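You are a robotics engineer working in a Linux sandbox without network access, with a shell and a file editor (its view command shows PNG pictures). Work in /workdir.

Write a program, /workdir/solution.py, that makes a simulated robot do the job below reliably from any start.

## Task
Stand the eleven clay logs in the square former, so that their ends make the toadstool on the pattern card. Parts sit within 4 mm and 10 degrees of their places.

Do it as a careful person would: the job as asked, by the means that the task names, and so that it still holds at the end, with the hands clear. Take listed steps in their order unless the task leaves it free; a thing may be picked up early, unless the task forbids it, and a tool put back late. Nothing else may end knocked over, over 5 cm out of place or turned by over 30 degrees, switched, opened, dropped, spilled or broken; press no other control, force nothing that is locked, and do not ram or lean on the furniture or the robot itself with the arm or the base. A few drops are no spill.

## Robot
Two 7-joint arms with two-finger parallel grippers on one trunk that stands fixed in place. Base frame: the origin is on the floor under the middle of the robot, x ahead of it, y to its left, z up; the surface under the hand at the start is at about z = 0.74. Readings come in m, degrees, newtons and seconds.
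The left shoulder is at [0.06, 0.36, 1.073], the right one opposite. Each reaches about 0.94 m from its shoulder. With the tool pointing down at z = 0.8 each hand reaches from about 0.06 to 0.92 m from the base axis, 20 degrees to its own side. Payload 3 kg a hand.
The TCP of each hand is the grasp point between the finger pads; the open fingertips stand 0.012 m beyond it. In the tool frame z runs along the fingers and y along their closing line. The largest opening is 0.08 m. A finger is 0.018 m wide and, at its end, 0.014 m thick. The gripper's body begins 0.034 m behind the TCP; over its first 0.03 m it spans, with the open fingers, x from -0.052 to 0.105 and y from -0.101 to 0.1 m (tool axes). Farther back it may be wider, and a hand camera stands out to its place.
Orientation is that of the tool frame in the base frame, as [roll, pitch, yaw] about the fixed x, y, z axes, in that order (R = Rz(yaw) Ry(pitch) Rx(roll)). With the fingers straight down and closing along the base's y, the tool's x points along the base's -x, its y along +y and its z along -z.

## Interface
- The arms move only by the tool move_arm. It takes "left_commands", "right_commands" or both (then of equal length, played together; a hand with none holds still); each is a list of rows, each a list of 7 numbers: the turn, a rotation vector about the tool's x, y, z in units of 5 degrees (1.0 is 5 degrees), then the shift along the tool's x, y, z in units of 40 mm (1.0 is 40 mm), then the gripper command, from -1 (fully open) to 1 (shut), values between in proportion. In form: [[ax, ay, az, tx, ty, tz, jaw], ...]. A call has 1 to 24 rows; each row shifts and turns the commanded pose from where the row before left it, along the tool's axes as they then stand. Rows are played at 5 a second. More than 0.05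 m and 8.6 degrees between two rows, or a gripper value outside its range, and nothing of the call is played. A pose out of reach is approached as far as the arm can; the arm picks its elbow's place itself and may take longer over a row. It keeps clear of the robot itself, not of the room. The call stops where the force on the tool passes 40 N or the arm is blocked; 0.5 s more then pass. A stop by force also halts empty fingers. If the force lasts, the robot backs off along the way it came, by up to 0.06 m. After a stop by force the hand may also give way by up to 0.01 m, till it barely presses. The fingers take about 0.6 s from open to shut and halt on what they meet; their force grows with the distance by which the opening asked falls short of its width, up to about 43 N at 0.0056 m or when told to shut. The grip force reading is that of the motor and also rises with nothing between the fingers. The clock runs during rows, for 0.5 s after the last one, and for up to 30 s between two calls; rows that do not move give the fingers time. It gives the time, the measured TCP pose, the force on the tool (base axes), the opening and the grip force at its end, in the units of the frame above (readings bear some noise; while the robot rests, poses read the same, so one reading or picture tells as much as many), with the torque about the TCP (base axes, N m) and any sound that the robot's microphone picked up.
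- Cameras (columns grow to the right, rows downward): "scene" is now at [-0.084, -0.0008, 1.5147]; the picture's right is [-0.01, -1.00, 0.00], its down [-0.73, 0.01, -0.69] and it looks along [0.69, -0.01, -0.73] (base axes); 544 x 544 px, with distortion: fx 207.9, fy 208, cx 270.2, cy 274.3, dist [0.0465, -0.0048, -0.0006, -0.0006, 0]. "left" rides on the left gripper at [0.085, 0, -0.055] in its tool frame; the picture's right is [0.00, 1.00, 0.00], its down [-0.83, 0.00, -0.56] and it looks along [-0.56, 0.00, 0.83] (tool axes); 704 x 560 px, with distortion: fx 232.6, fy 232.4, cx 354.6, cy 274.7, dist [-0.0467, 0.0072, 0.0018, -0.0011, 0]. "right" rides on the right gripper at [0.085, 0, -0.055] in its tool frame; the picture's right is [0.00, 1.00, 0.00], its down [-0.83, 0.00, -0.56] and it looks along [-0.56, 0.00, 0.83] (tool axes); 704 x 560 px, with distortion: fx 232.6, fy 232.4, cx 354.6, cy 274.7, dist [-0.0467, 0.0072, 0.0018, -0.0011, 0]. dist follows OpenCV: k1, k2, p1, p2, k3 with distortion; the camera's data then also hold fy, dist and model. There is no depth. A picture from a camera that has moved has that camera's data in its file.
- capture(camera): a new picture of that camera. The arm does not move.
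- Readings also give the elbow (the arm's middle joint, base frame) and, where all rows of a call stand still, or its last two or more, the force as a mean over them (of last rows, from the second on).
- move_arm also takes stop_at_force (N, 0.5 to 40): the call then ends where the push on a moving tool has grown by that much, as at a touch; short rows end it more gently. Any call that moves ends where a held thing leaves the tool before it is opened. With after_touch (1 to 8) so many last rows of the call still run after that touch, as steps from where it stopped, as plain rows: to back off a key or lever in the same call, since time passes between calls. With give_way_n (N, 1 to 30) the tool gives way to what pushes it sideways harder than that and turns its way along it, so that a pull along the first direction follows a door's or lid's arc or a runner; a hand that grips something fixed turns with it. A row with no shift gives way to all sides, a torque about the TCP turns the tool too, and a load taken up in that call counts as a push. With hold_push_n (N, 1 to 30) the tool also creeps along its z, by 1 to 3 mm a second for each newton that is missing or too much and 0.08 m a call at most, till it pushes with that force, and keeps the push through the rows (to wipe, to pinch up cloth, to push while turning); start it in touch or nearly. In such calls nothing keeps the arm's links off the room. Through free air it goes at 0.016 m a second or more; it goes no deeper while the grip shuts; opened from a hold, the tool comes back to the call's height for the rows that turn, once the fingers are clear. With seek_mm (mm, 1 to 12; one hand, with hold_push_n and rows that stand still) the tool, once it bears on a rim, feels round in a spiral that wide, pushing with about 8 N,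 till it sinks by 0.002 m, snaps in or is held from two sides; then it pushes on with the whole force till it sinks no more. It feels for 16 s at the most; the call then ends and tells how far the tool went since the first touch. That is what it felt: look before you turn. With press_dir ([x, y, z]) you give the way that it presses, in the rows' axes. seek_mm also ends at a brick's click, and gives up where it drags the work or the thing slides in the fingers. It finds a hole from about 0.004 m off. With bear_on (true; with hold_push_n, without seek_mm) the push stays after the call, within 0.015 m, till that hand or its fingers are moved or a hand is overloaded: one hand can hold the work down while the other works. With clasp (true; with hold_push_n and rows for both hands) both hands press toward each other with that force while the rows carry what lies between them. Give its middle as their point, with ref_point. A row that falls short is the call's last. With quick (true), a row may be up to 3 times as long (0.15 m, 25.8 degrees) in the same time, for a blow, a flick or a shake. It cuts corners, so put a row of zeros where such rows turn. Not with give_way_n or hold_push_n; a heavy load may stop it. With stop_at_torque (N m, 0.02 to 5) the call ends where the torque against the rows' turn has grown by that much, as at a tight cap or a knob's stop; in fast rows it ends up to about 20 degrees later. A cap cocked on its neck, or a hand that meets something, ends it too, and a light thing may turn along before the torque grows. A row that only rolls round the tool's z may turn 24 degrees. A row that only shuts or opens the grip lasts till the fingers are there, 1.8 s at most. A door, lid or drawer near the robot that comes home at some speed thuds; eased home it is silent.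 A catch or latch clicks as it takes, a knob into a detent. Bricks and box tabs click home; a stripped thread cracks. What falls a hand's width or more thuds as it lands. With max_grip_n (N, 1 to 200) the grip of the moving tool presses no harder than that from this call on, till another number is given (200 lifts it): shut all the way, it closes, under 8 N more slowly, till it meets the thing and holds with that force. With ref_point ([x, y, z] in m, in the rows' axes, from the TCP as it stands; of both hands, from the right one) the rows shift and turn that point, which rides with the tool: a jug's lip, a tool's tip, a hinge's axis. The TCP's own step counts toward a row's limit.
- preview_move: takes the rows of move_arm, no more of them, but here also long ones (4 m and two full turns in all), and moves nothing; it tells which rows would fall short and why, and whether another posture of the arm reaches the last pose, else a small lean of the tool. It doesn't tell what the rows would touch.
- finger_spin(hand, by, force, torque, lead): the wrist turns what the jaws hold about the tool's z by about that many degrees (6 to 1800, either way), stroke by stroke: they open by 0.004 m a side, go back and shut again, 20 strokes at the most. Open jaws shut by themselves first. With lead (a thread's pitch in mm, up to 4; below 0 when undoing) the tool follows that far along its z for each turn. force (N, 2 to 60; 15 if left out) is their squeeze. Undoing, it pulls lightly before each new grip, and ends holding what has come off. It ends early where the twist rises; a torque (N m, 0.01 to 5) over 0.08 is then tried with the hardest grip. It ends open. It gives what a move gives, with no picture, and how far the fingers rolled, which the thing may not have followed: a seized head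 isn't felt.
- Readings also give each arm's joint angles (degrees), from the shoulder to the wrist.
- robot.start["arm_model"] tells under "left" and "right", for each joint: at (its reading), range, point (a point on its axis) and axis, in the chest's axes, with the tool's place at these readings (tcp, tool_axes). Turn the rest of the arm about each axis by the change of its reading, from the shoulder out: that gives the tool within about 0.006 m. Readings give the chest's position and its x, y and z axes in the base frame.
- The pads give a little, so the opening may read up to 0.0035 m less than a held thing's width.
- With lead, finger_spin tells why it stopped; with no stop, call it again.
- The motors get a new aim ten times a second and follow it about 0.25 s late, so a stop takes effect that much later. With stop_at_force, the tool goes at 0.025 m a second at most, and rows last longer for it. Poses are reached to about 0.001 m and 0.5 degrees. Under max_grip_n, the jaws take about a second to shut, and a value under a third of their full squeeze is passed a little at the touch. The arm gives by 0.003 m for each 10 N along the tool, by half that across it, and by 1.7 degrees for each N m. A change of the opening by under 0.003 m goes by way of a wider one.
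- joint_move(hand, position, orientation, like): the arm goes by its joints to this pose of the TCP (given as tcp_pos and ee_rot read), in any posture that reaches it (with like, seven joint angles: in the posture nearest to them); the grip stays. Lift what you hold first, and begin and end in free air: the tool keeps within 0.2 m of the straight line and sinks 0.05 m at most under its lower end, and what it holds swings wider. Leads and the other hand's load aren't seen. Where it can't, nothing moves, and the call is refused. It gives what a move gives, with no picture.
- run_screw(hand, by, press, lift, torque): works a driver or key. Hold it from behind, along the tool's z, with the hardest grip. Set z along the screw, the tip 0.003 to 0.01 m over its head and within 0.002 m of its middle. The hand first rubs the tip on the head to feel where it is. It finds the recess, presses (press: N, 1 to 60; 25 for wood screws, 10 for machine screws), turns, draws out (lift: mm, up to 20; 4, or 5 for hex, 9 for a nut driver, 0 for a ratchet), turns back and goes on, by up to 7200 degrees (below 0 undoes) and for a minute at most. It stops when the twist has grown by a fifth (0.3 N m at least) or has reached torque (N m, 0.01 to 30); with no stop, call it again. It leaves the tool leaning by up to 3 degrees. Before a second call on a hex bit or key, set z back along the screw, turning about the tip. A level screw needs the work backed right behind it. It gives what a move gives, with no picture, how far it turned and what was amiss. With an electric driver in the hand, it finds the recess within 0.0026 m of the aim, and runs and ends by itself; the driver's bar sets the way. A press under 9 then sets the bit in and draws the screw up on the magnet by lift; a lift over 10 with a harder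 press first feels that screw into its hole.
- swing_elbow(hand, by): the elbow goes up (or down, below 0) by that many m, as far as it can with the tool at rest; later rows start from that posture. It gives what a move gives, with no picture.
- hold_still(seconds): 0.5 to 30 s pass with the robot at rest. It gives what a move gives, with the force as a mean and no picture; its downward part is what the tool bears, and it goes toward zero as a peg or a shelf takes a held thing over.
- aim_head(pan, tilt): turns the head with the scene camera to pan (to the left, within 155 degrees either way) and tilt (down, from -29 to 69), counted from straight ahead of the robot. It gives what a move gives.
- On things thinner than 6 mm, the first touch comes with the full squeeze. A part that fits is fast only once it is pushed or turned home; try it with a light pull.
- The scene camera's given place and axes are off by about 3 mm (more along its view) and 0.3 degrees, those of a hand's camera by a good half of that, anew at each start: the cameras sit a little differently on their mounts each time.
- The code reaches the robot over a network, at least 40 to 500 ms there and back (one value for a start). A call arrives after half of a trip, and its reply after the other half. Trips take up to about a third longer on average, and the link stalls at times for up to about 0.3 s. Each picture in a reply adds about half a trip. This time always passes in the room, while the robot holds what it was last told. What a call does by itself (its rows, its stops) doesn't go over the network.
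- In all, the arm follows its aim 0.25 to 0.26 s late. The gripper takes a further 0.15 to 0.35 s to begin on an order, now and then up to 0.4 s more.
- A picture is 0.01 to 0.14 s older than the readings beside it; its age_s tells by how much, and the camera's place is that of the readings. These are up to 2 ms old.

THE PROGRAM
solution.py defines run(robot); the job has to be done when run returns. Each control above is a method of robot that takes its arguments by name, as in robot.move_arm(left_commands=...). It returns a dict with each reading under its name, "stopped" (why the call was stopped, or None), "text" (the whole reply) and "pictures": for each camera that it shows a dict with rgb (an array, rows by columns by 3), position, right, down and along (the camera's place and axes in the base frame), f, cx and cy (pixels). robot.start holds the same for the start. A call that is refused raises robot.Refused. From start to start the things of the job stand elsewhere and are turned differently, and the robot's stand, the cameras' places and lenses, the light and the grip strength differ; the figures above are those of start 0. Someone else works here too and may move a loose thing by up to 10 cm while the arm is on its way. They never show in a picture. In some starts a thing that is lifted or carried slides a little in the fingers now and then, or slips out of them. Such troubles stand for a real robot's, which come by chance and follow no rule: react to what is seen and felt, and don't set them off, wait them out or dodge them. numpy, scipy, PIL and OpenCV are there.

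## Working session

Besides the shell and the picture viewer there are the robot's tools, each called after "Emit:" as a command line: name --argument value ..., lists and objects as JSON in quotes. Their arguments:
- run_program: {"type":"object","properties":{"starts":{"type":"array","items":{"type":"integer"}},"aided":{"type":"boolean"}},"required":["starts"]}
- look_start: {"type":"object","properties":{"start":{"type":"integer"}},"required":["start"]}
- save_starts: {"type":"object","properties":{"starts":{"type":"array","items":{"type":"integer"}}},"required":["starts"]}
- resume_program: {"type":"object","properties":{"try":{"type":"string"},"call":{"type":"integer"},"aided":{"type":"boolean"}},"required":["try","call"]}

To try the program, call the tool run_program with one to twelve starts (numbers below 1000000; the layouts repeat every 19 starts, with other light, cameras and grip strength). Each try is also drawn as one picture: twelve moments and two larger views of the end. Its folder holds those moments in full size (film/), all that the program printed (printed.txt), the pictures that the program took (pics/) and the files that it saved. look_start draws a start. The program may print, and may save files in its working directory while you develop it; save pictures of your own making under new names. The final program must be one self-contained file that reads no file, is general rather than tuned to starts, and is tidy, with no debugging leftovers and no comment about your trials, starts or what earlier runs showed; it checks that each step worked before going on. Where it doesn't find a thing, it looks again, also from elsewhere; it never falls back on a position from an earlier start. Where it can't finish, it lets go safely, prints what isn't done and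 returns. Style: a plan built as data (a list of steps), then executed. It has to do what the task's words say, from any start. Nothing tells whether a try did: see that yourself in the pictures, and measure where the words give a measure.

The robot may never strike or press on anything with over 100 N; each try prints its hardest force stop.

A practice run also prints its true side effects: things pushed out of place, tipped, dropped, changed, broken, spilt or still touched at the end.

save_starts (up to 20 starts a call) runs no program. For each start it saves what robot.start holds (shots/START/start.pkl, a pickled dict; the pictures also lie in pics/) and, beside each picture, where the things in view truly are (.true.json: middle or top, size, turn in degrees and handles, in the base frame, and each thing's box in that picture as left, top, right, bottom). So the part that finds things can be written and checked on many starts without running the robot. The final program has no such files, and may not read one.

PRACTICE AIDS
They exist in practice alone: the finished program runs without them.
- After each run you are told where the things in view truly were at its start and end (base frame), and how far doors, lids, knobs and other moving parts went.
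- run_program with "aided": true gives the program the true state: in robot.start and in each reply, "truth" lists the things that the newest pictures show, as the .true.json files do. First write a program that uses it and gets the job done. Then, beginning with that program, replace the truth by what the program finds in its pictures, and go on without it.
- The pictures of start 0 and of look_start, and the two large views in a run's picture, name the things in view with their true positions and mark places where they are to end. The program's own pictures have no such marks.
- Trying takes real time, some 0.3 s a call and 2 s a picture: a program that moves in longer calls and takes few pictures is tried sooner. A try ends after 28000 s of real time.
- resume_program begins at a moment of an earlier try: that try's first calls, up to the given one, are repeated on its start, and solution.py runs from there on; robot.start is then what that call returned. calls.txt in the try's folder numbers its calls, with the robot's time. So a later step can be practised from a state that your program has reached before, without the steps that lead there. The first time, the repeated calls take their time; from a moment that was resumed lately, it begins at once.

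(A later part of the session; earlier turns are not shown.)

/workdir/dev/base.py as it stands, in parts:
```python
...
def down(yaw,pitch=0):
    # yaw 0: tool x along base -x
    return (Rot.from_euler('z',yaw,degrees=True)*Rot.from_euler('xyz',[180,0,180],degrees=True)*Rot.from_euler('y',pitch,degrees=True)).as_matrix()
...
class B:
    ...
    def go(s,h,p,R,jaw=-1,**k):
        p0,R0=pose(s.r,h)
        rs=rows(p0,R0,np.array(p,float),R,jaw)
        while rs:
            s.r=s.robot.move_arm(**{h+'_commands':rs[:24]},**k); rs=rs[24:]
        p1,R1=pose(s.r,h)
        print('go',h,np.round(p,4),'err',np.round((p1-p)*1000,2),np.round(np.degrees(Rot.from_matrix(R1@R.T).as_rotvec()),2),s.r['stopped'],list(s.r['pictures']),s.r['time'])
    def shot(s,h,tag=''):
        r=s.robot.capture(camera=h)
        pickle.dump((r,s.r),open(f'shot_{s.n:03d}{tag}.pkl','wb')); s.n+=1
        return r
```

View /workdir/runs/002_start0/film.png

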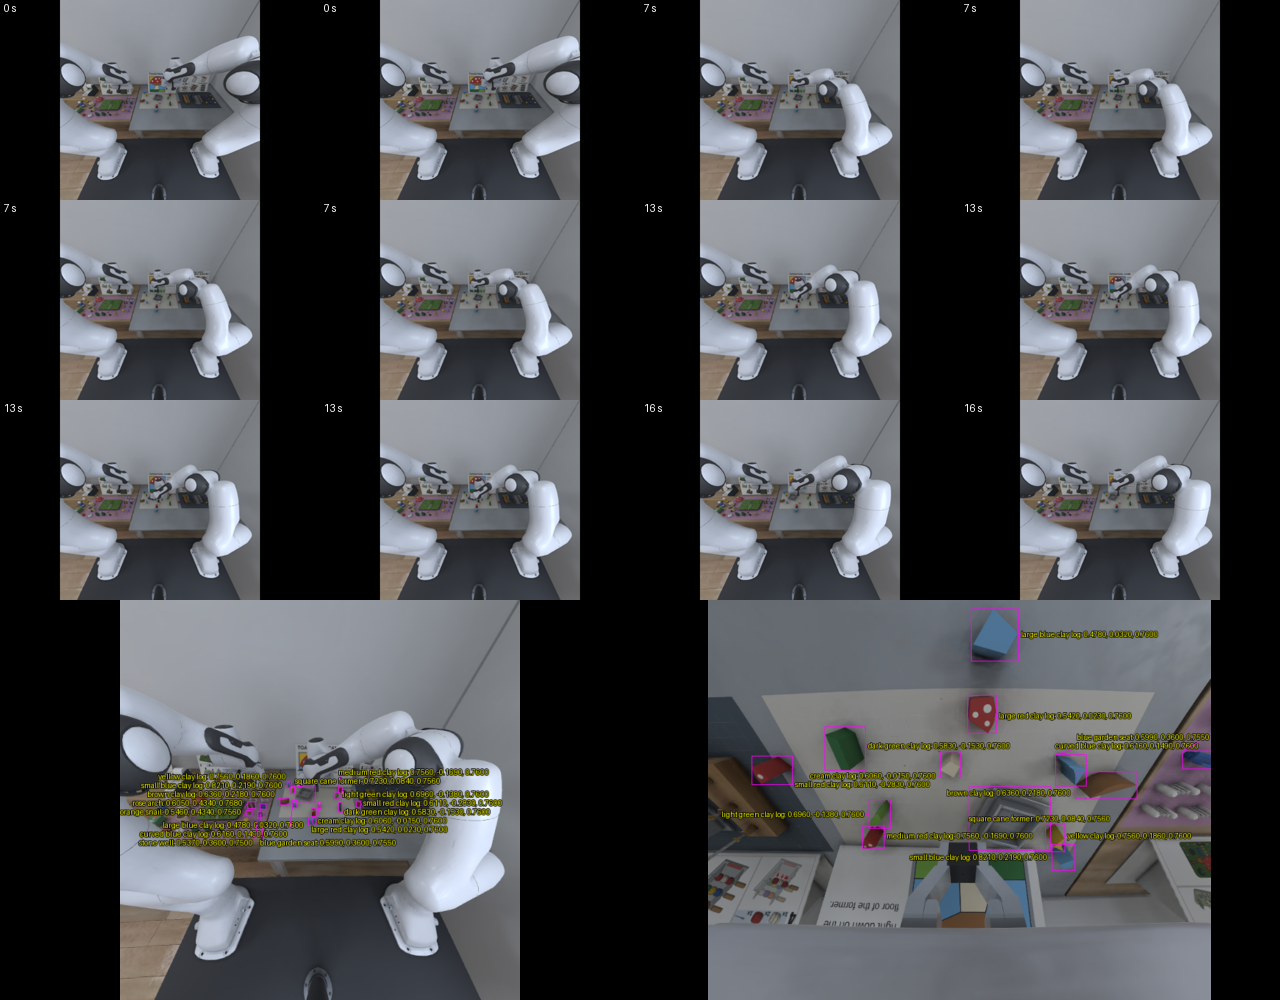

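```bash
cd /workdir; python3 -c "
import cv2,numpy as np
L=[cv2.imread(f'runs/002_start0/pics/{n:03d}_right.png')[::-1,::-1] for n in (2,4,7,11,13,16)]
cv2.imwrite('v/a.png',np.vstack([np.hstack(L[:3]),np.hstack(L[3:])]))"
```

```text
(no output)
```

View /workdir/v/a.png

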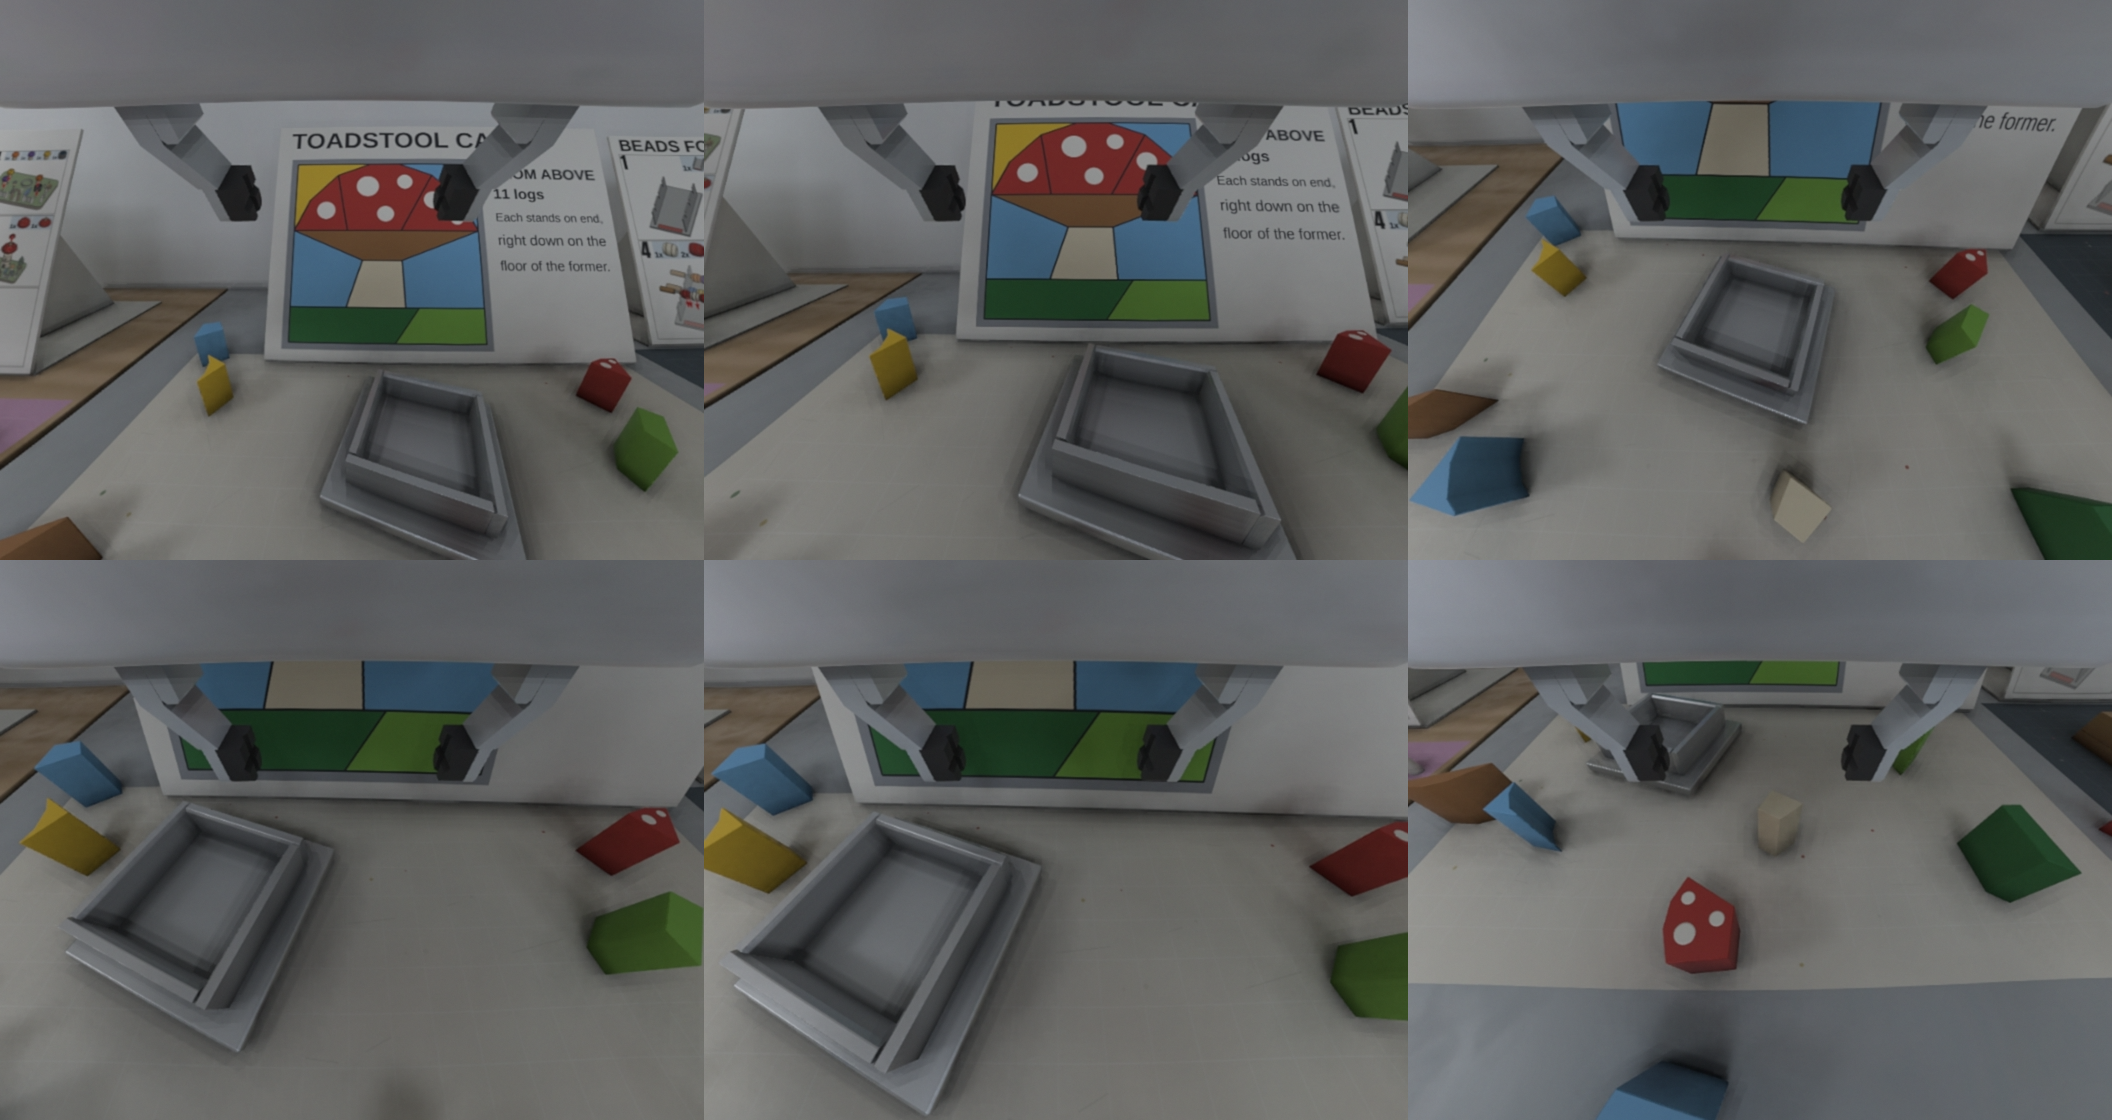

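```bash
cd /workdir; python3 -c "
import cv2,numpy as np
L=[cv2.imread(f'runs/002_start0/pics/{n:03d}_right.png')[::-1,::-1] for n in (2,4,7,9,13,16)]
def z(im,x,y,w,h,k): return np.clip(cv2.resize(im[y:y+h,x:x+w],None,fx=k,fy=k,interpolation=cv2.INTER_CUBIC)*1.6,0,255).astype(np.uint8)
cv2.imwrite('v/a.png',np.vstack([np.hstack([z(L[0],270,140,240,220,4),z(L[1],265,110,240,220,4)]),np.hstack([z(L[4],10,240,345,316,960/345)[:878,:960],z(L[1],280,320,300,240,3.2)[:,:960].repeat(1,0) if 0 else cv2.copyMakeBorder(z(L[1],280,320,300,240,3.2),0,110,0,0,0)])]))"
```

```text
(no output)
```

View /workdir/v/a.png

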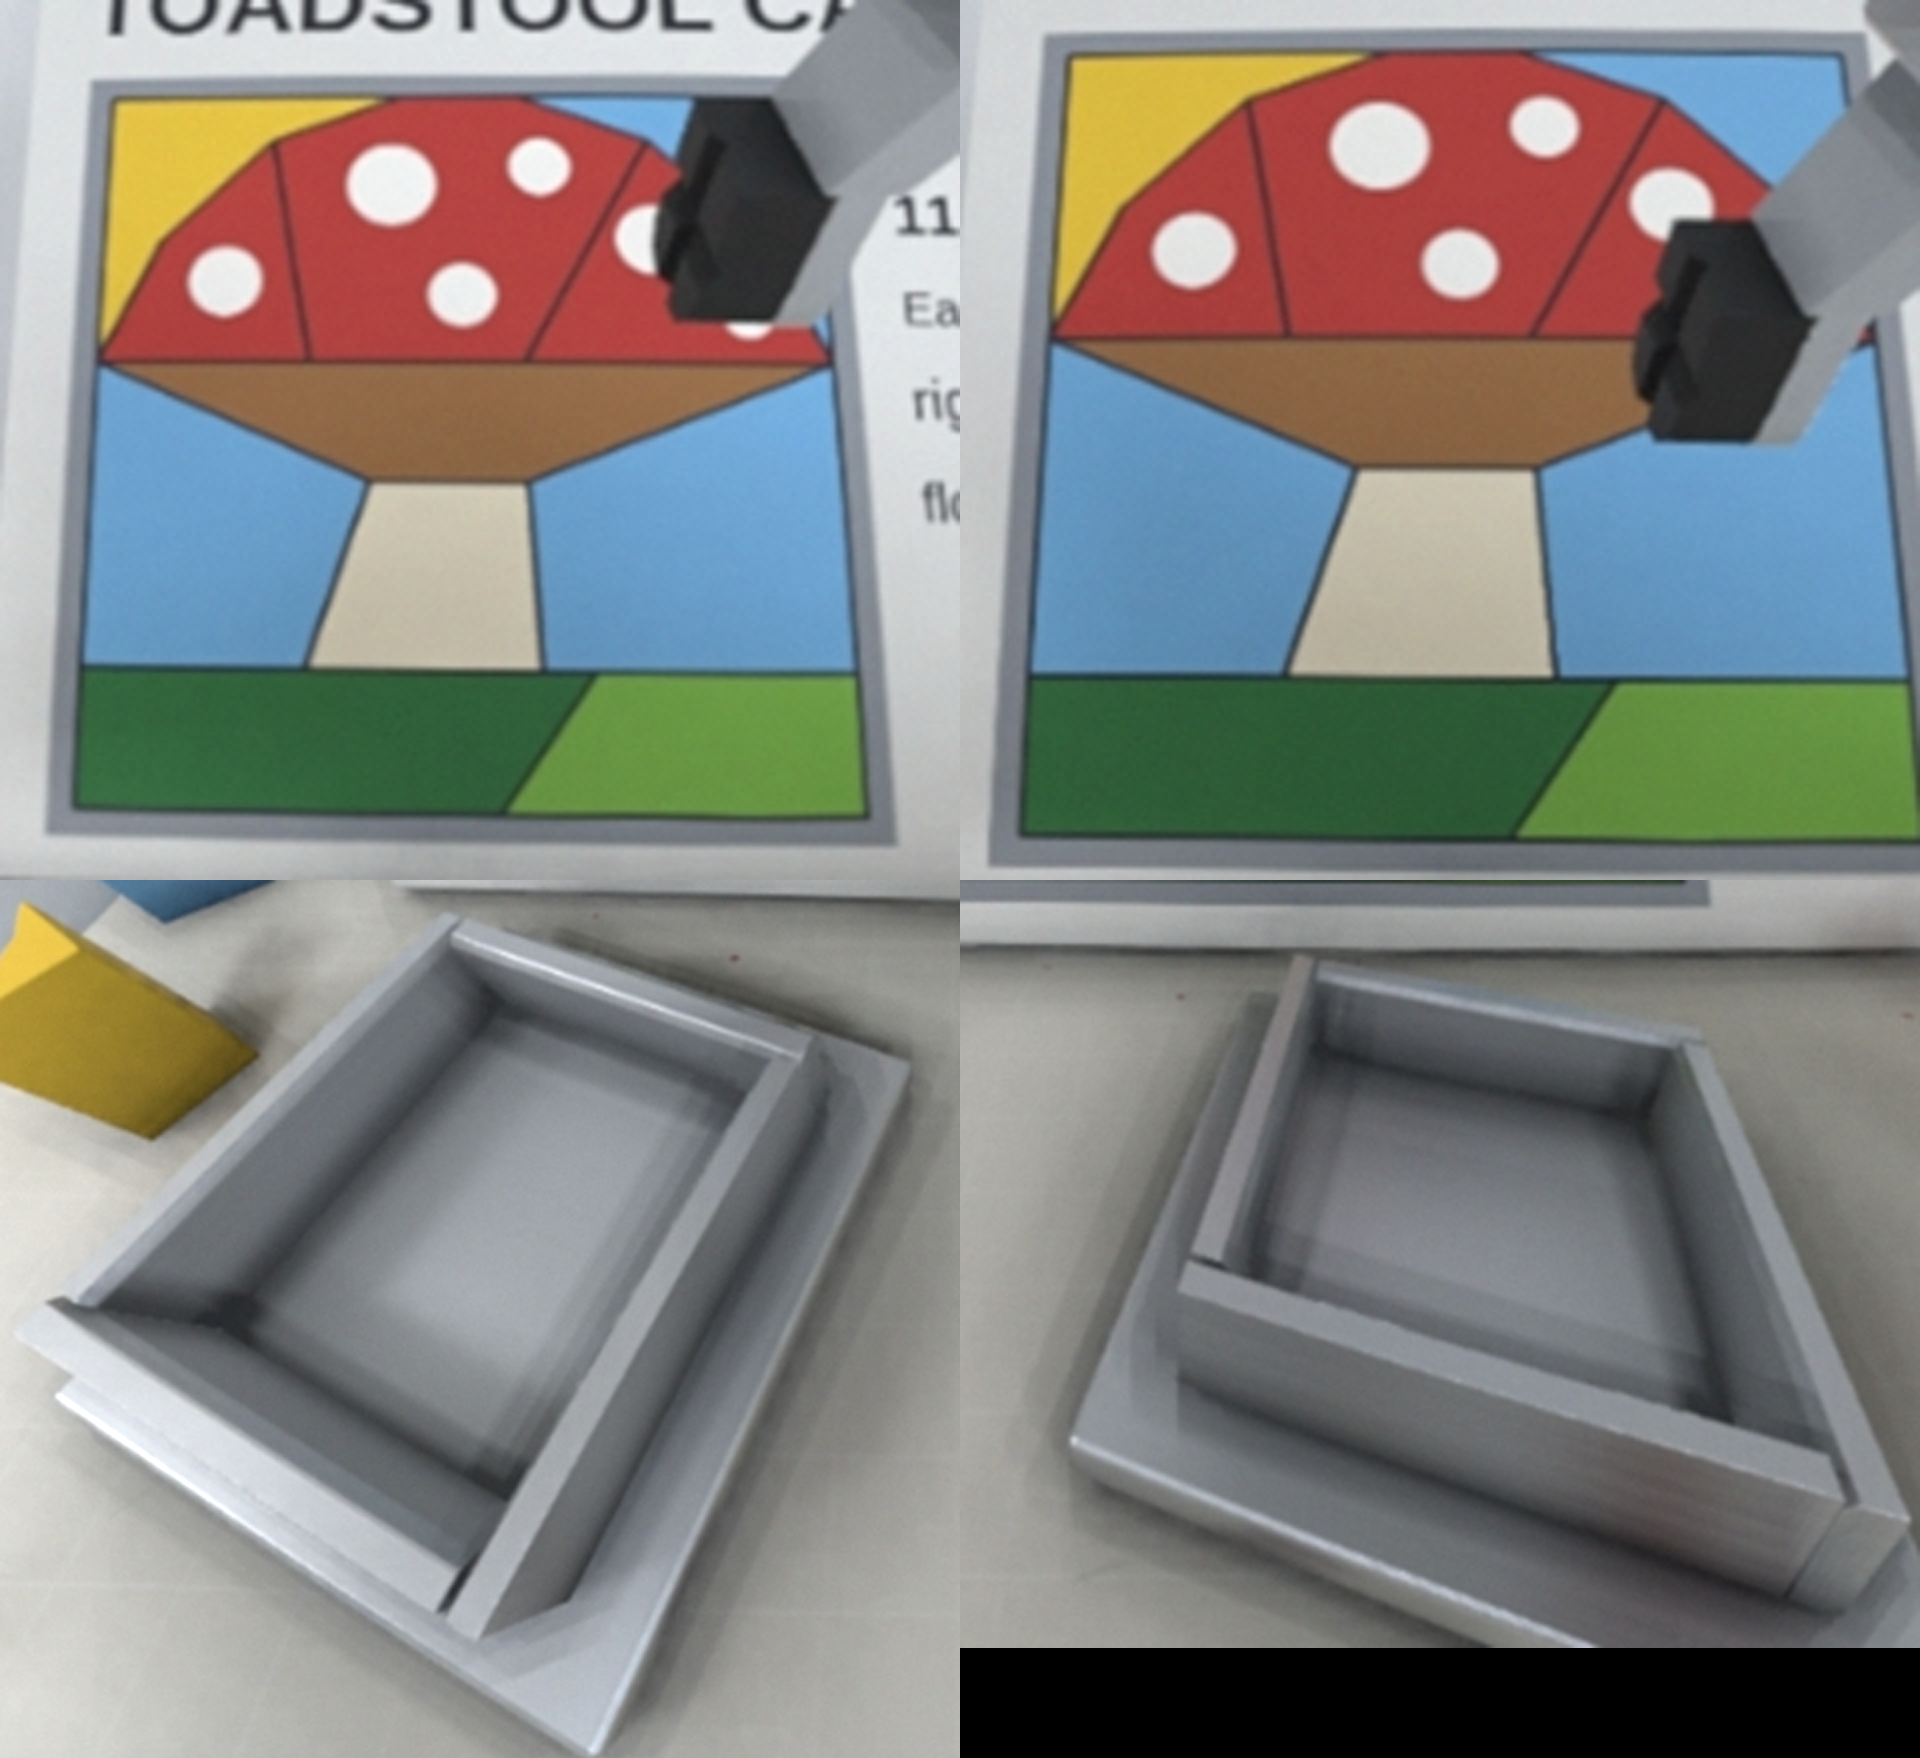

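```bash
cd /workdir; cat > dev/cam.py <<'E'
import numpy as np, cv2, json, pickle
def load(path):
    d=json.load(open(path.replace('.png','.json')))
    d={k:(np.array(v) if isinstance(v,list) else v) for k,v in d.items()}
    d['rgb']=cv2.imread(path)[:,:,::-1].copy()
    return d
def KD(p): return np.array([[p['f'],0,p['cx']],[0,p['fy'],p['cy']],[0,0,1.]]),np.array(p['dist'],float)
def RC(p):
    R=np.array([p['right'],p['down'],p['along']],float)
    u,s,v=np.linalg.svd(R); return u@v,np.array(p['position'],float)
def proj(p,X):
    R,C=RC(p);K,D=KD(p)
    Y=(np.asarray(X,float).reshape(-1,3)-C)@R.T
    x=Y[:,0]/Y[:,2];y=Y[:,1]/Y[:,2];r=x*x+y*y
    k=1+D[0]*r+D[1]*r*r+D[4]*r**3
    xd=x*k+2*D[2]*x*y+D[3]*(r+2*x*x); yd=y*k+D[2]*(r+2*y*y)+2*D[3]*x*y
    return np.c_[xd*K[0,0]+K[0,2],yd*K[1,1]+K[1,2]]
def ray(p,uv):
    R,C=RC(p);K,D=KD(p)
    n=cv2.undistortPointsIter(np.asarray(uv,float).reshape(-1,1,2),K,D,None,None,(3,30,1e-9)).reshape(-1,2)
    return C,np.c_[n,np.ones(len(n))]@R
def onz(p,uv,z):
    C,d=ray(p,uv); return C+d*((z-C[2])/d[:,2])[:,None]
def ortho(p,c,z,half,res,yaw=0):
    n=int(2*half/res); g=(np.arange(n)+.5)*res-half
    a,b=np.meshgrid(g,-g); co,si=np.cos(np.radians(yaw)),np.sin(np.radians(yaw))
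    X=np.c_[(c[0]+co*a-si*b).ravel(),(c[1]+si*a+co*b).ravel(),np.full(n*n,z)]
    uv=proj(p,X).astype(np.float32).reshape(n,n,2)
    return cv2.remap(p['rgb'],uv[...,0],uv[...,1],cv2.INTER_CUBIC)
E
cat > dev/card.py <<'E'
import sys; sys.path.insert(0,'dev')
from cam import *
p=load('runs/002_start0/pics/002_right.png'); q=load('runs/002_start0/pics/004_right.png')
def px(pts,x0,y0): 
    a=(np.array(pts,float)+.5)/4-.5+[x0,y0]; return np.c_[703-a[:,0],559-a[:,1]]
A=px([(114,99),(817,96),(868,817),(74,807)],270,140)
B=px([(1070-960,56),(1841-960,54),(1925-960,842),(1020-960,834)],265,110)
def und(p,uv):
    K,D=KD(p); return cv2.undistortPoints(uv.reshape(-1,1,2),K,D).reshape(-1,2)
pts={'ytop':(388,98),'btop':(527,97),'l2':(274,143),'r2':(646,141),'l1':(161,241),'L':(100,362),'R':(831,365),'b1':(309,362),'b2':(527,363),'s1':(370,481),'s2':(528,482),'s3':(306,667),'s4':(543,671),'gL':(83,665),'gR':(857,674),'g1':(596,673),'g2':(505,814)}
S=np.array([(0,1),(1,1),(1,0),(0,0)],np.float32)
for (pp,C,pts,o) in [(p,A,pts,(270,140)),(q,B,{'ytop':(1380-960,54),'btop':(1530-960,53),'l2':(1248-960,100),'r2':(1662-960,99),'l1':(1123-960,207),'L':(1053-960,340),'R':(1874-960,342),'b1':(1290-960,338),'b2':(1532-960,339),'s1':(1356-960,466),'s2':(1537-960,467),'s3':(1285-960,677),'s4':(1557-960,679),'gL':(1029-960,676),'gR':(1908-960,681),'g1':(1617-960,680),'g2':(1514-960,839)},(265,110))]:
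    H=cv2.getPerspectiveTransform(und(pp,C).astype(np.float32),S)
    for k,v in pts.items():
        u=cv2.perspectiveTransform(und(pp,px([v],*o)).reshape(-1,1,2),H).ravel()
        print(k,np.round(u,3),np.round((u-.5)*72,1),np.round((u-.5)*70,1))
E
python3 dev/card.py
python3 - <<'E'
import sys; sys.path.insert(0,'dev')
from cam import *
P=[load(f'runs/002_start0/pics/{n:03d}_right.png') for n in (2,4,7,9,11,13)]
out=[]
for p,c in zip(P,[(0.712,0.007)]*3+[(0.723,0.084)]*3):
    o=ortho(p,c,0.772,0.06,0.0002,70); o=np.clip(o*1.7,0,255).astype(np.uint8)
    for v in (-45,-40,-35,35,40,45):
        cv2.line(o,(300+5*v,280),(300+5*v,320),(255,0,0),1); cv2.line(o,(280,300+5*v),(320,300+5*v),(255,0,0),1)
    out.append(o[:,:,::-1])
cv2.imwrite('v/a.png',np.hstack([out[2],out[3],out[4]]))
E
```

```text
ytop [0.393 0.996] [-7.7 35.7] [-7.5 34.7]
btop [0.59  0.996] [ 6.5 35.7] [ 6.3 34.7]
l2 [0.233 0.926] [-19.2  30.7] [-18.7  29.8]
r2 [0.755 0.927] [18.3 30.8] [17.8 29.9]
l1 [0.079 0.776] [-30.3  19.9] [-29.5  19.4]
L [0.003 0.598] [-35.8   7.1] [-34.8   6.9]
R [0.989 0.596] [35.2  6.9] [34.2  6.7]
b1 [0.289 0.597] [-15.2   7. ] [-14.8   6.8]
b2 [0.582 0.596] [5.9 6.9] [5.7 6.8]
s1 [0.373 0.431] [-9.2 -4.9] [-8.9 -4.8]
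s2 [0.58  0.431] [ 5.8 -5. ] [ 5.6 -4.8]
s3 [0.293 0.184] [-14.9 -22.8] [-14.5 -22.1]
s4 [0.595 0.182] [  6.9 -22.9] [  6.7 -22.3]
gL [0.003 0.183] [-35.8 -22.9] [-34.8 -22.2]
gR [0.996 0.18 ] [ 35.7 -23. ] [ 34.7 -22.4]
g1 [0.663 0.18 ] [ 11.7 -23.1] [ 11.4 -22.4]
g2 [0.546 0.001] [  3.3 -35.9] [  3.2 -34.9]
ytop [0.404 0.996] [-6.9 35.7] [-6.7 34.7]
btop [0.598 0.997] [ 7.  35.8] [ 6.8 34.8]
l2 [0.235 0.928] [-19.1  30.8] [-18.5  30. ]
r2 [0.763 0.929] [18.9 30.9] [18.4 30. ]
l1 [0.081 0.775] [-30.1  19.8] [-29.3  19.3]
L [0.004 0.594] [-35.7   6.8] [-34.7   6.6]
R [0.998 0.594] [35.9  6.8] [34.9  6.6]
b1 [0.293 0.594] [-14.9   6.8] [-14.5   6.6]
b2 [0.584 0.593] [6.1 6.7] [5.9 6.5]
s1 [0.373 0.431] [-9.1 -5. ] [-8.9 -4.8]
s2 [0.585 0.431] [ 6.1 -5. ] [ 5.9 -4.9]
s3 [0.293 0.179] [-14.9 -23.1] [-14.5 -22.4]
s4 [0.599 0.179] [  7.1 -23.1] [  6.9 -22.4]
gL [0.    0.178] [-36.  -23.2] [-35.  -22.5]
gR [0.997 0.18 ] [ 35.8 -23.1] [ 34.8 -22.4]
g1 [0.666 0.179] [ 12.  -23.1] [ 11.6 -22.5]
g2 [0.546 0.001] [  3.3 -35.9] [  3.2 -34.9]
```

View /workdir/v/a.png

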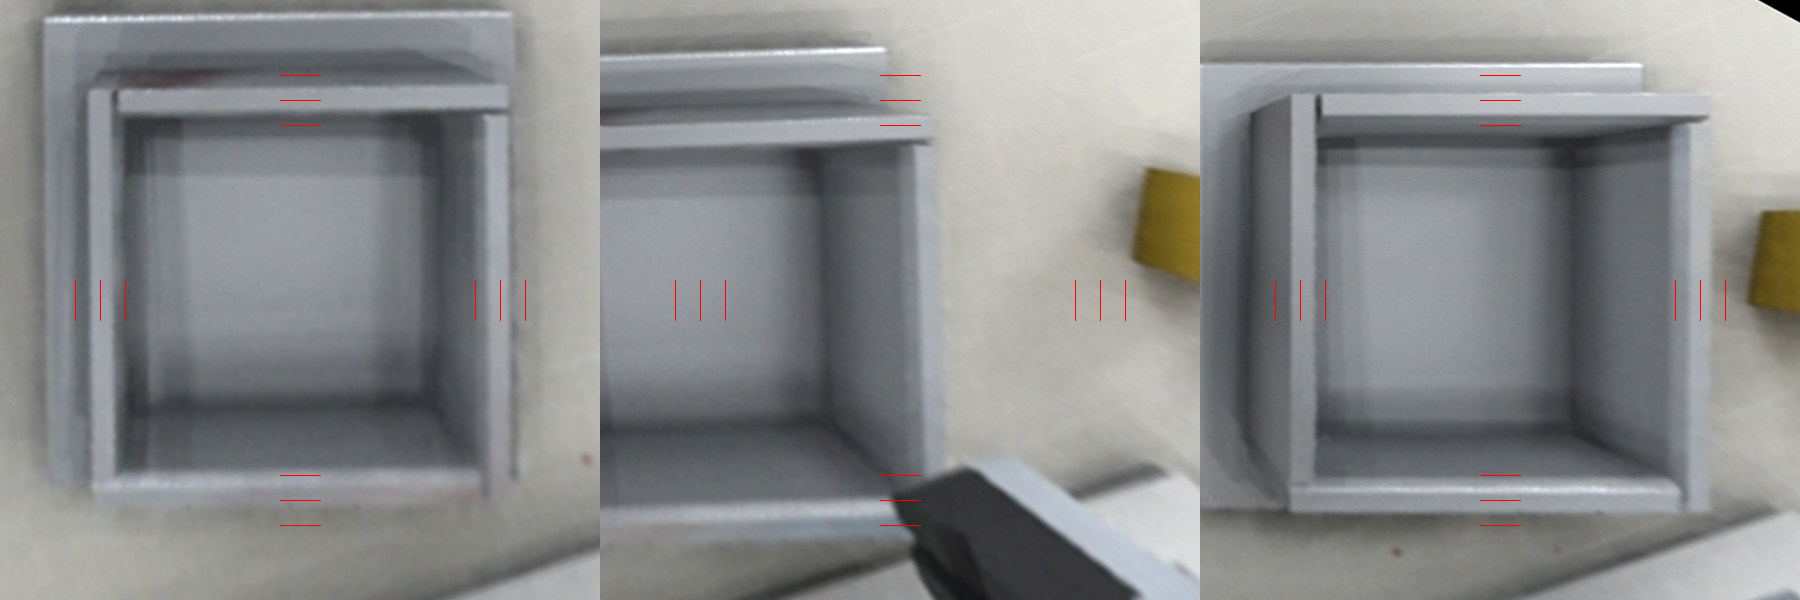

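```bash
cd /workdir; cat dev/base.py > solution.py; cat >> solution.py <<'E'
def run(robot):
    b=B(robot)
    T={t['name']:t for t in robot.start['truth']}
    def still(h,n=1,jaw=-1):
        b.r=robot.move_arm(**{h+'_commands':[[0,0,0,0,0,0,jaw]]*n}); print('still',b.r[h+'_tcp_pos'],b.r[h+'_ee_rot'],b.r[h+'_wrist_force'])
    h='right'
    b.go(h,[0.58,-0.15,0.86],down(0))
    still(h);still(h);still(h,5)
    for i in range(3):
        b.r=robot.hold_still(seconds=1);print('hold',b.r[h+'_tcp_pos'],b.r[h+'_ee_rot'],b.r[h+'_wrist_force'])
    for d in [(0.0005,0,0)]*4+[(-0.0005,0,0)]*4+[(0,0.0005,0)]*4+[(0,-0.0005,0)]*4+[(0,0,0.002)]*3+[(0,0,-0.002)]*3+[(0.01,0,0),(-0.01,0,0)]*2+[(0,0,0.03),(0,0,-0.03)]*2:
        b.r=robot.move_arm(right_commands=[[0,0,0,d[0]/.04,d[1]/.04,d[2]/.04,-1]]); print(d,b.r[h+'_tcp_pos'],b.r[h+'_ee_rot'])
    for n in ['dark green','light green','medium red','small red','cream','large red','large blue']:
        c=T[n+' clay log']['centre']
        for yaw in (-50,50):
            R=down(yaw); p=np.array([c[0],c[1],0.805])-R[:,0]*0.025
            b.go(h,p,R); b.shot(h)
    b.go(h,[0.5,-0.3,0.95],down(0))
    h='left'
    for n in ['curved blue','brown','yellow','small blue']:
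        c=T[n+' clay log']['centre']
        for yaw in (-50,30):
            R=down(yaw); p=np.array([c[0],c[1],0.805])-R[:,0]*0.0
            if n=='curved blue' and yaw<0: b.go(h,p+[0,0,0.08],R)
            b.go(h,p,R); b.shot(h)
    c=T['brown clay log']['centre']; R=down(-69)
    b.go(h,[c[0],c[1],0.81],R)
    b.go(h,[c[0],c[1],0.782],R,jaw=0); b.shot(h)
    b.r=robot.move_arm(left_commands=[[0,0,0,0,0,0,1]],max_grip_n=10); print(b.r['text']); b.shot(h)
    b.go(h,[c[0],c[1],0.85],R,jaw=1); b.shot(h); print(b.r['text'])
    b.go(h,[c[0],c[1],0.792],R,jaw=1)
    still(h,1,0.4); b.shot(h)
    b.go(h,[c[0],c[1],0.85],R,jaw=0.4); b.shot(h)
E
```

```text
(no output)
```

Emit:
run_program --starts '[0]' --aided true

```text
start 0: the program ran to its end; ended at 121 s after 95 calls; force stops 0; side effects: none; picture: runs/004_start0/film.png
truly, at the start (base frame, m): square cane former middle [0.712, 0.007, 0.756], turned 70.0 degrees; dark green clay log middle [0.583, -0.153, 0.76], turned -179.0 degrees; light green clay log middle [0.696, -0.138, 0.76], turned -43.0 degrees; small blue clay log middle [0.821, 0.219, 0.76], turned 35.0 degrees; cream clay log middle [0.606, -0.015, 0.76], turned 57.0 degrees; large blue clay log middle [0.478, 0.032, 0.76], turned -125.0 degrees; brown clay log middle [0.636, 0.218, 0.76], turned -69.0 degrees; small red clay log middle [0.611, -0.283, 0.76], turned 115.0 degrees; large red clay log middle [0.542, 0.023, 0.76], turned -4.0 degrees; medium red clay log middle [0.756, -0.169, 0.76], turned -27.0 degrees; yellow clay log middle [0.756, 0.186, 0.76], turned 151.0 degrees; curved blue clay log middle [0.616, 0.149, 0.76], turned 79.0 degrees; rose arch middle [0.605, 0.434, 0.768], turned -82.0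 degrees; blue garden seat middle [0.599, 0.36, 0.755], turned -102.0 degrees; orange snail middle [0.546, 0.434, 0.756], turned -70.0 degrees; stone well middle [0.537, 0.36, 0.75], turned -90.0 degrees
truly, at the end (base frame, m): square cane former middle [0.712, 0.007, 0.756], turned 70.0 degrees; dark green clay log middle [0.583, -0.153, 0.76], turned -179.0 degrees; light green clay log middle [0.696, -0.138, 0.76], turned -43.0 degrees; small blue clay log middle [0.821, 0.219, 0.76], turned 35.0 degrees; cream clay log middle [0.606, -0.015, 0.76], turned 57.0 degrees; large blue clay log middle [0.478, 0.032, 0.76], turned -125.0 degrees; brown clay log middle [0.641, 0.216, 0.76], turned -72.0 degrees; small red clay log middle [0.611, -0.283, 0.76], turned 115.0 degrees; large red clay log middle [0.542, 0.023, 0.76], turned -4.0 degrees; medium red clay log middle [0.756, -0.169, 0.76], turned -27.0 degrees; yellow clay log middle [0.756, 0.186, 0.76], turned 151.0 degrees; curved blue clay log middle [0.616, 0.149, 0.76], turned 79.0 degrees; picket fence middle [0.652, 0.357, 0.755], turned -84.0 degrees; blue garden seat middle [0.599, 0.36, 0.755], turned -102.0 degrees; picket fence middle [0.699, 0.357, 0.755], turned -95.0 degrees; stone well middle [0.537, 0.36, 0.75], turned -90.0 degrees
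None [] 95.7
go left [0.756 0.186 0.805] err [-0.1  0.1 -0.9] [ 0.46  0.39 -0.1 ] None [] 98.7
go left [0.756 0.186 0.805] err [-0.7 -0.5  0.5] [-0.4  -0.11  0.2 ] None [] 101.7
go left [0.821 0.219 0.805] err [0.8 0.  1.9] [ 0.37  0.18 -0.  ] None [] 104.7
go left [0.821 0.219 0.805] err [ 0.3  0.4 -1.4] [-0.2  -0.46  0.2 ] None [] 107.7
go left [0.636 0.218 0.81 ] err [-0.8  1.2 -0.2] [ 0.15  0.16 -0.3 ] None [] 111.1
go left [0.636 0.218 0.782] err [0.  0.3 0. ] [ 0.19  0.07 -0.2 ] None [] 112.4
time: 115.8
left_tcp_pos: [0.6359, 0.2186, 0.7819]
left_ee_rot: [-179.8, 0.3, 110.8]
left_wrist_force: [0.5, -0.9, 0.1]
left_mean force: [0.0, -0.1, -0.03]
left_torque: [-0.02, -0.03, -0.01]
left_grip_width: 0.011
left_gripper_force: 18.7
left_joint angles: [-0.4, 35.8, 13.4, 116.1, -15.1, 29.8, -45.4]
left_elbow: [0.3086, 0.3403, 1.283]
right_tcp_pos: [0.5015, -0.302, 0.9491]
right_ee_rot: [179.8, 0.0, -180.0]
right_wrist_force: [-0.2, 0.5, 0.1]
right_mean force: [0.03, -0.03, -0.04]
right_torque: [0.01, 0.04, -0.01]
right_grip_width: 0.0799
right_gripper_force: 0.1
right_joint angles: [6.0, -6.5, 1.4, 146.3, 0.5, 40.1, 7.1]
right_elbow: [0.1074, -0.3515, 1.3949]
left joints allow a turn about the tool's z of: [190.0, -210.0]
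chest position: [0.0001, -0.0001, 1.0732]
chest axes: [[1.0, 0.0, 0.0], [0.0, 1.0, 0.0], [0.0, 0.0, 1.0]]
head pan, tilt: [-0.6, 46.7]
go left [0.636 0.218 0.85 ] err [-1.2  0.3 -0.5] [0.15 0.17 0.3 ] None [] 117.0
time: 117.0
left_tcp_pos: [0.6348, 0.2183, 0.8495]
left_ee_rot: [-179.9, -0.2, 111.3]
left_wrist_force: [-0.3, 0.1, -0.3]
left_torque: [0.01, 0.01, 0.0]
left_grip_width: 0.011
left_gripper_force: 19.2
left_joint angles: [-2.0, 27.2, 15.9, 117.9, -12.3, 36.6, -46.5]
left_elbow: [0.2753, 0.3441, 1.3206]
right_tcp_pos: [0.5016, -0.302, 0.949]
right_ee_rot: [179.8, 0.0, -180.0]
right_wrist_force: [0.6, -0.1, 0.1]
right_torque: [-0.01, 0.02, 0.0]
right_grip_width: 0.0799
right_gripper_force: 0.0
right_joint angles: [6.0, -6.5, 1.4, 146.3, 0.5, 40.1, 7.1]
right_elbow: [0.1074, -0.3515, 1.3949]
left joints allow a turn about the tool's z of: [190.0, -210.0]
chest position: [0.0003, -0.0001, 1.0732]
chest axes: [[1.0, 0.0, -0.0002], [0.0, 1.0, -0.0001], [0.0002, 0.0001, 1.0]]
head pan, tilt: [-0.6, 46.7]
go left [0.636 0.218 0.792] err [ 3.2  0.6 -0.2] [ 0.13 -0.06 -0.1 ] None [] 118.4
still [0.6389, 0.2186, 0.7919] [179.9, -0.1, 110.9] [0.2, -0.3, -0.3]
go left [0.636 0.218 0.85 ] err [-1.  -0.9  0.9] [ 0.13 -0.06 -0.2 ] None [] 121.0
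```

```bash
cd /workdir; head -70 runs/004_start0/printed.txt | cut -c1-130; ls runs/004_start0/pics | wc -l
```

```text
go right [ 0.58 -0.15  0.86] err [-0.2 -0.1  0.3] [-0.   0.   0.1] None [] 1.6
still [0.5798, -0.1501, 0.8591] [180.0, 0.0, -180.0] [-0.5, 0.1, 0.0]
still [0.5799, -0.1501, 0.8593] [180.0, 0.0, -180.0] [-0.1, -0.4, -0.1]
still [0.5799, -0.1501, 0.8592] [180.0, 0.0, -180.0] [-0.4, -0.3, -0.8]
hold [0.5799, -0.1501, 0.8592] [180.0, 0.0, -180.0] [-0.3, 0.1, 0.3]
hold [0.5799, -0.1501, 0.8592] [180.0, 0.0, -180.0] [0.6, -0.6, 0.5]
hold [0.5799, -0.1501, 0.8592] [180.0, 0.0, -180.0] [-0.4, -0.3, -0.7]
(0.0005, 0, 0) [0.5799, -0.1501, 0.8592] [180.0, 0.0, -180.0]
(0.0005, 0, 0) [0.5787, -0.15, 0.8593] [180.0, 0.0, -180.0]
(0.0005, 0, 0) [0.578, -0.15, 0.8596] [180.0, 0.0, -179.9]
(0.0005, 0, 0) [0.5781, -0.1502, 0.8597] [180.0, 0.0, -180.0]
(-0.0005, 0, 0) [0.5781, -0.1501, 0.8597] [180.0, 0.0, -180.0]
(-0.0005, 0, 0) [0.5792, -0.1502, 0.8596] [180.0, 0.0, -180.0]
(-0.0005, 0, 0) [0.5792, -0.1502, 0.8595] [180.0, 0.0, -180.0]
(-0.0005, 0, 0) [0.5792, -0.1501, 0.8596] [180.0, 0.0, -180.0]
(0, 0.0005, 0) [0.5792, -0.1502, 0.8596] [180.0, 0.0, -180.0]
(0, 0.0005, 0) [0.5803, -0.1492, 0.8607] [180.0, 0.0, -180.0]
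(0, 0.0005, 0) [0.5791, -0.1481, 0.8606] [180.0, 0.0, -180.0]
(0, 0.0005, 0) [0.5802, -0.1483, 0.8606] [180.0, 0.0, -180.0]
(0, -0.0005, 0) [0.5792, -0.1481, 0.8605] [180.0, 0.0, -180.0]
(0, -0.0005, 0) [0.5802, -0.1491, 0.8608] [180.0, 0.0, -179.9]
(0, -0.0005, 0) [0.5801, -0.1491, 0.8608] [180.0, 0.0, -180.0]
(0, -0.0005, 0) [0.5802, -0.15, 0.8609] [180.0, 0.0, -180.0]
(0, 0, 0.002) [0.5796, -0.1503, 0.8591] [180.0, 0.0, -179.9]
(0, 0, 0.002) [0.5796, -0.1505, 0.8564] [180.0, 0.0, -180.0]
(0, 0, 0.002) [0.5798, -0.1492, 0.8547] [180.0, 0.0, -180.0]
(0, 0, -0.002) [0.5797, -0.1491, 0.8568] [180.0, 0.0, -180.0]
(0, 0, -0.002) [0.5798, -0.1492, 0.8589] [180.0, 0.0, -180.0]
(0, 0, -0.002) [0.5797, -0.1502, 0.8607] [180.0, 0.0, -180.0]
(0.01, 0, 0) [0.5698, -0.1505, 0.8603] [180.0, 0.0, -180.0]
(-0.01, 0, 0) [0.581, -0.1495, 0.8601] [180.0, 0.0, -179.9]
(0.01, 0, 0) [0.5705, -0.1503, 0.8593] [180.0, 0.0, -180.0]
(-0.01, 0, 0) [0.58, -0.151, 0.8604] [180.0, 0.0, -179.9]
(0, 0, 0.03) [0.5803, -0.1506, 0.8309] [180.0, 0.0, -180.0]
(0, 0, -0.03) [0.5802, -0.1493, 0.8594] [180.0, 0.0, -179.9]
(0, 0, 0.03) [0.5791, -0.1504, 0.8301] [180.0, 0.0, -180.0]
(0, 0, -0.03) [0.5794, -0.1505, 0.8599] [180.0, 0.0, -179.9]
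go right [ 0.5991 -0.1722  0.805 ] err [ 0.63 -0.45  1.4 ] [ 0.2  -0.09 -0.3 ] None [] 36.1
go right [ 0.5991 -0.1338  0.805 ] err [-0.87 -0.05 -0.9 ] [-0.45  0.24  0.2 ] None [] 39.5
go right [ 0.7121 -0.1572  0.805 ] err [-0.57  0.25  0.  ] [ 0.36  0.04 -0.1 ] None [] 42.9
go right [ 0.7121 -0.1188  0.805 ] err [1.33 0.15 1.  ] [-0.14 -0.01  0.3 ] None [] 46.2
go right [ 0.7721 -0.1882  0.805 ] err [-0.97  0.45 -0.4 ] [ 0.08  0.06 -0.5 ] None [] 49.6
go right [ 0.7721 -0.1498  0.805 ] err [-0.07  0.15 -0.2 ] [-0.13 -0.15  0.5 ] None [] 53.0
go right [ 0.6271 -0.3022  0.805 ] err [-0.97  0.65  0.1 ] [ 0.22  0.05 -0.6 ] None [] 56.5
go right [ 0.6271 -0.2638  0.805 ] err [ 0.33  0.15 -1.  ] [-0.14 -0.01  0.6 ] None [] 59.8
go right [ 0.6221 -0.0342  0.805 ] err [ 1.63 -1.55 -0.1 ] [-0.37 -0.18 -0.5 ] None [] 63.2
go right [0.6221 0.0042 0.805 ] err [-1.37  0.65 -0.4 ] [ 0.08 -0.06  0.1 ] None [] 66.8
go right [0.5581 0.0038 0.805 ] err [ 1.03  0.65 -0.5 ] [ 0.37  0.18 -0.1 ] None [] 70.2
go right [0.5581 0.0422 0.805 ] err [-0.57  0.35 -0.4 ] [-0.27 -0.17  0.2 ] None [] 73.7
go right [0.4941 0.0128 0.805 ] err [ 0.93 -1.25 -0.4 ] [-0.18  0.37 -0.2 ] None [] 77.3
go right [0.4941 0.0512 0.805 ] err [-1.37  0.75 -0.3 ] [ 0.01 -0.14  0.3 ] None [] 80.6
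go right [ 0.5  -0.3   0.95] err [ 2.  -2.2 -0.7] [ 0.2 -0.  -0.1] None [] 83.7
go left [0.616 0.149 0.885] err [ 0.2 -0.4  0.1] [ 0.45  0.24 -0.2 ] None [] 85.7
go left [0.616 0.149 0.805] err [-0.2  0.4 -1.2] [-0.54 -0.45  0.1 ] None [] 86.9
go left [0.616 0.149 0.805] err [0.3 1.  0.6] [-0.01  0.22  0.4 ] None [] 89.7
go left [0.636 0.218 0.805] err [-0.2 -0.5 -0.5] [ 0.28 -0.03 -0.3 ] None [] 92.7
go left [0.636 0.218 0.805] err [ 0.1 -0.9  0.3] [-0.35 -0.2   0.  ] None [] 95.7
go left [0.756 0.186 0.805] err [-0.1  0.1 -0.9] [ 0.46  0.39 -0.1 ] None [] 98.7
go left [0.756 0.186 0.805] err [-0.7 -0.5  0.5] [-0.4  -0.11  0.2 ] None [] 101.7
go left [0.821 0.219 0.805] err [0.8 0.  1.9] [ 0.37  0.18 -0.  ] None [] 104.7
go left [0.821 0.219 0.805] err [ 0.3  0.4 -1.4] [-0.2  -0.46  0.2 ] None [] 107.7
go left [0.636 0.218 0.81 ] err [-0.8  1.2 -0.2] [ 0.15  0.16 -0.3 ] None [] 111.1
go left [0.636 0.218 0.782] err [0.  0.3 0. ] [ 0.19  0.07 -0.2 ] None [] 112.4
time: 115.8
left_tcp_pos: [0.6359, 0.2186, 0.7819]
left_ee_rot: [-179.8, 0.3, 110.8]
left_wrist_force: [0.5, -0.9, 0.1]
left_mean force: [0.0, -0.1, -0.03]
left_torque: [-0.02, -0.03, -0.01]
left_grip_width: 0.011
60
```

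```bash
cd /workdir; python3 - <<'E'
import sys,glob; sys.path.insert(0,'dev')
from cam import *
F=sorted(glob.glob('runs/004_start0/shot_*.pkl'))
names=['dark green','light green','medium red','small red','cream','large red','large blue','curved blue','brown','yellow','small blue']
out=[]
for i,f in enumerate(F[:22]):
    r,_=pickle.load(open(f,'rb')); p=list(r['pictures'].values())[0]
    t=[t for t in r['truth'] if t['name']==names[i//2]+' clay log'][0]
    u=proj(p,t['centre'])[0].astype(int)
    im=cv2.copyMakeBorder(p['rgb'],100,100,100,100,0)[u[1]+30:u[1]+170,u[0]+30:u[0]+170][::-1,::-1,::-1]
    out.append(np.clip(cv2.resize(im,None,fx=2,fy=2,interpolation=cv2.INTER_CUBIC)*1.7,0,255).astype(np.uint8))
out+= [out[0]*0]*2
cv2.imwrite('v/a.png',np.vstack([np.hstack(out[i*6:i*6+6]) for i in range(4)]))
out=[]
for f in F[22:26]:
    r,_=pickle.load(open(f,'rb')); p=list(r['pictures'].values())[0]
    out.append(np.clip(cv2.resize(p['rgb'][::-1,::-1,::-1][110:310,250:450],None,fx=2,fy=2,interpolation=cv2.INTER_CUBIC)*1.7,0,255).astype(np.uint8))
cv2.imwrite('v/b.png',np.hstack(out))
E
```

```text
(no output)
```

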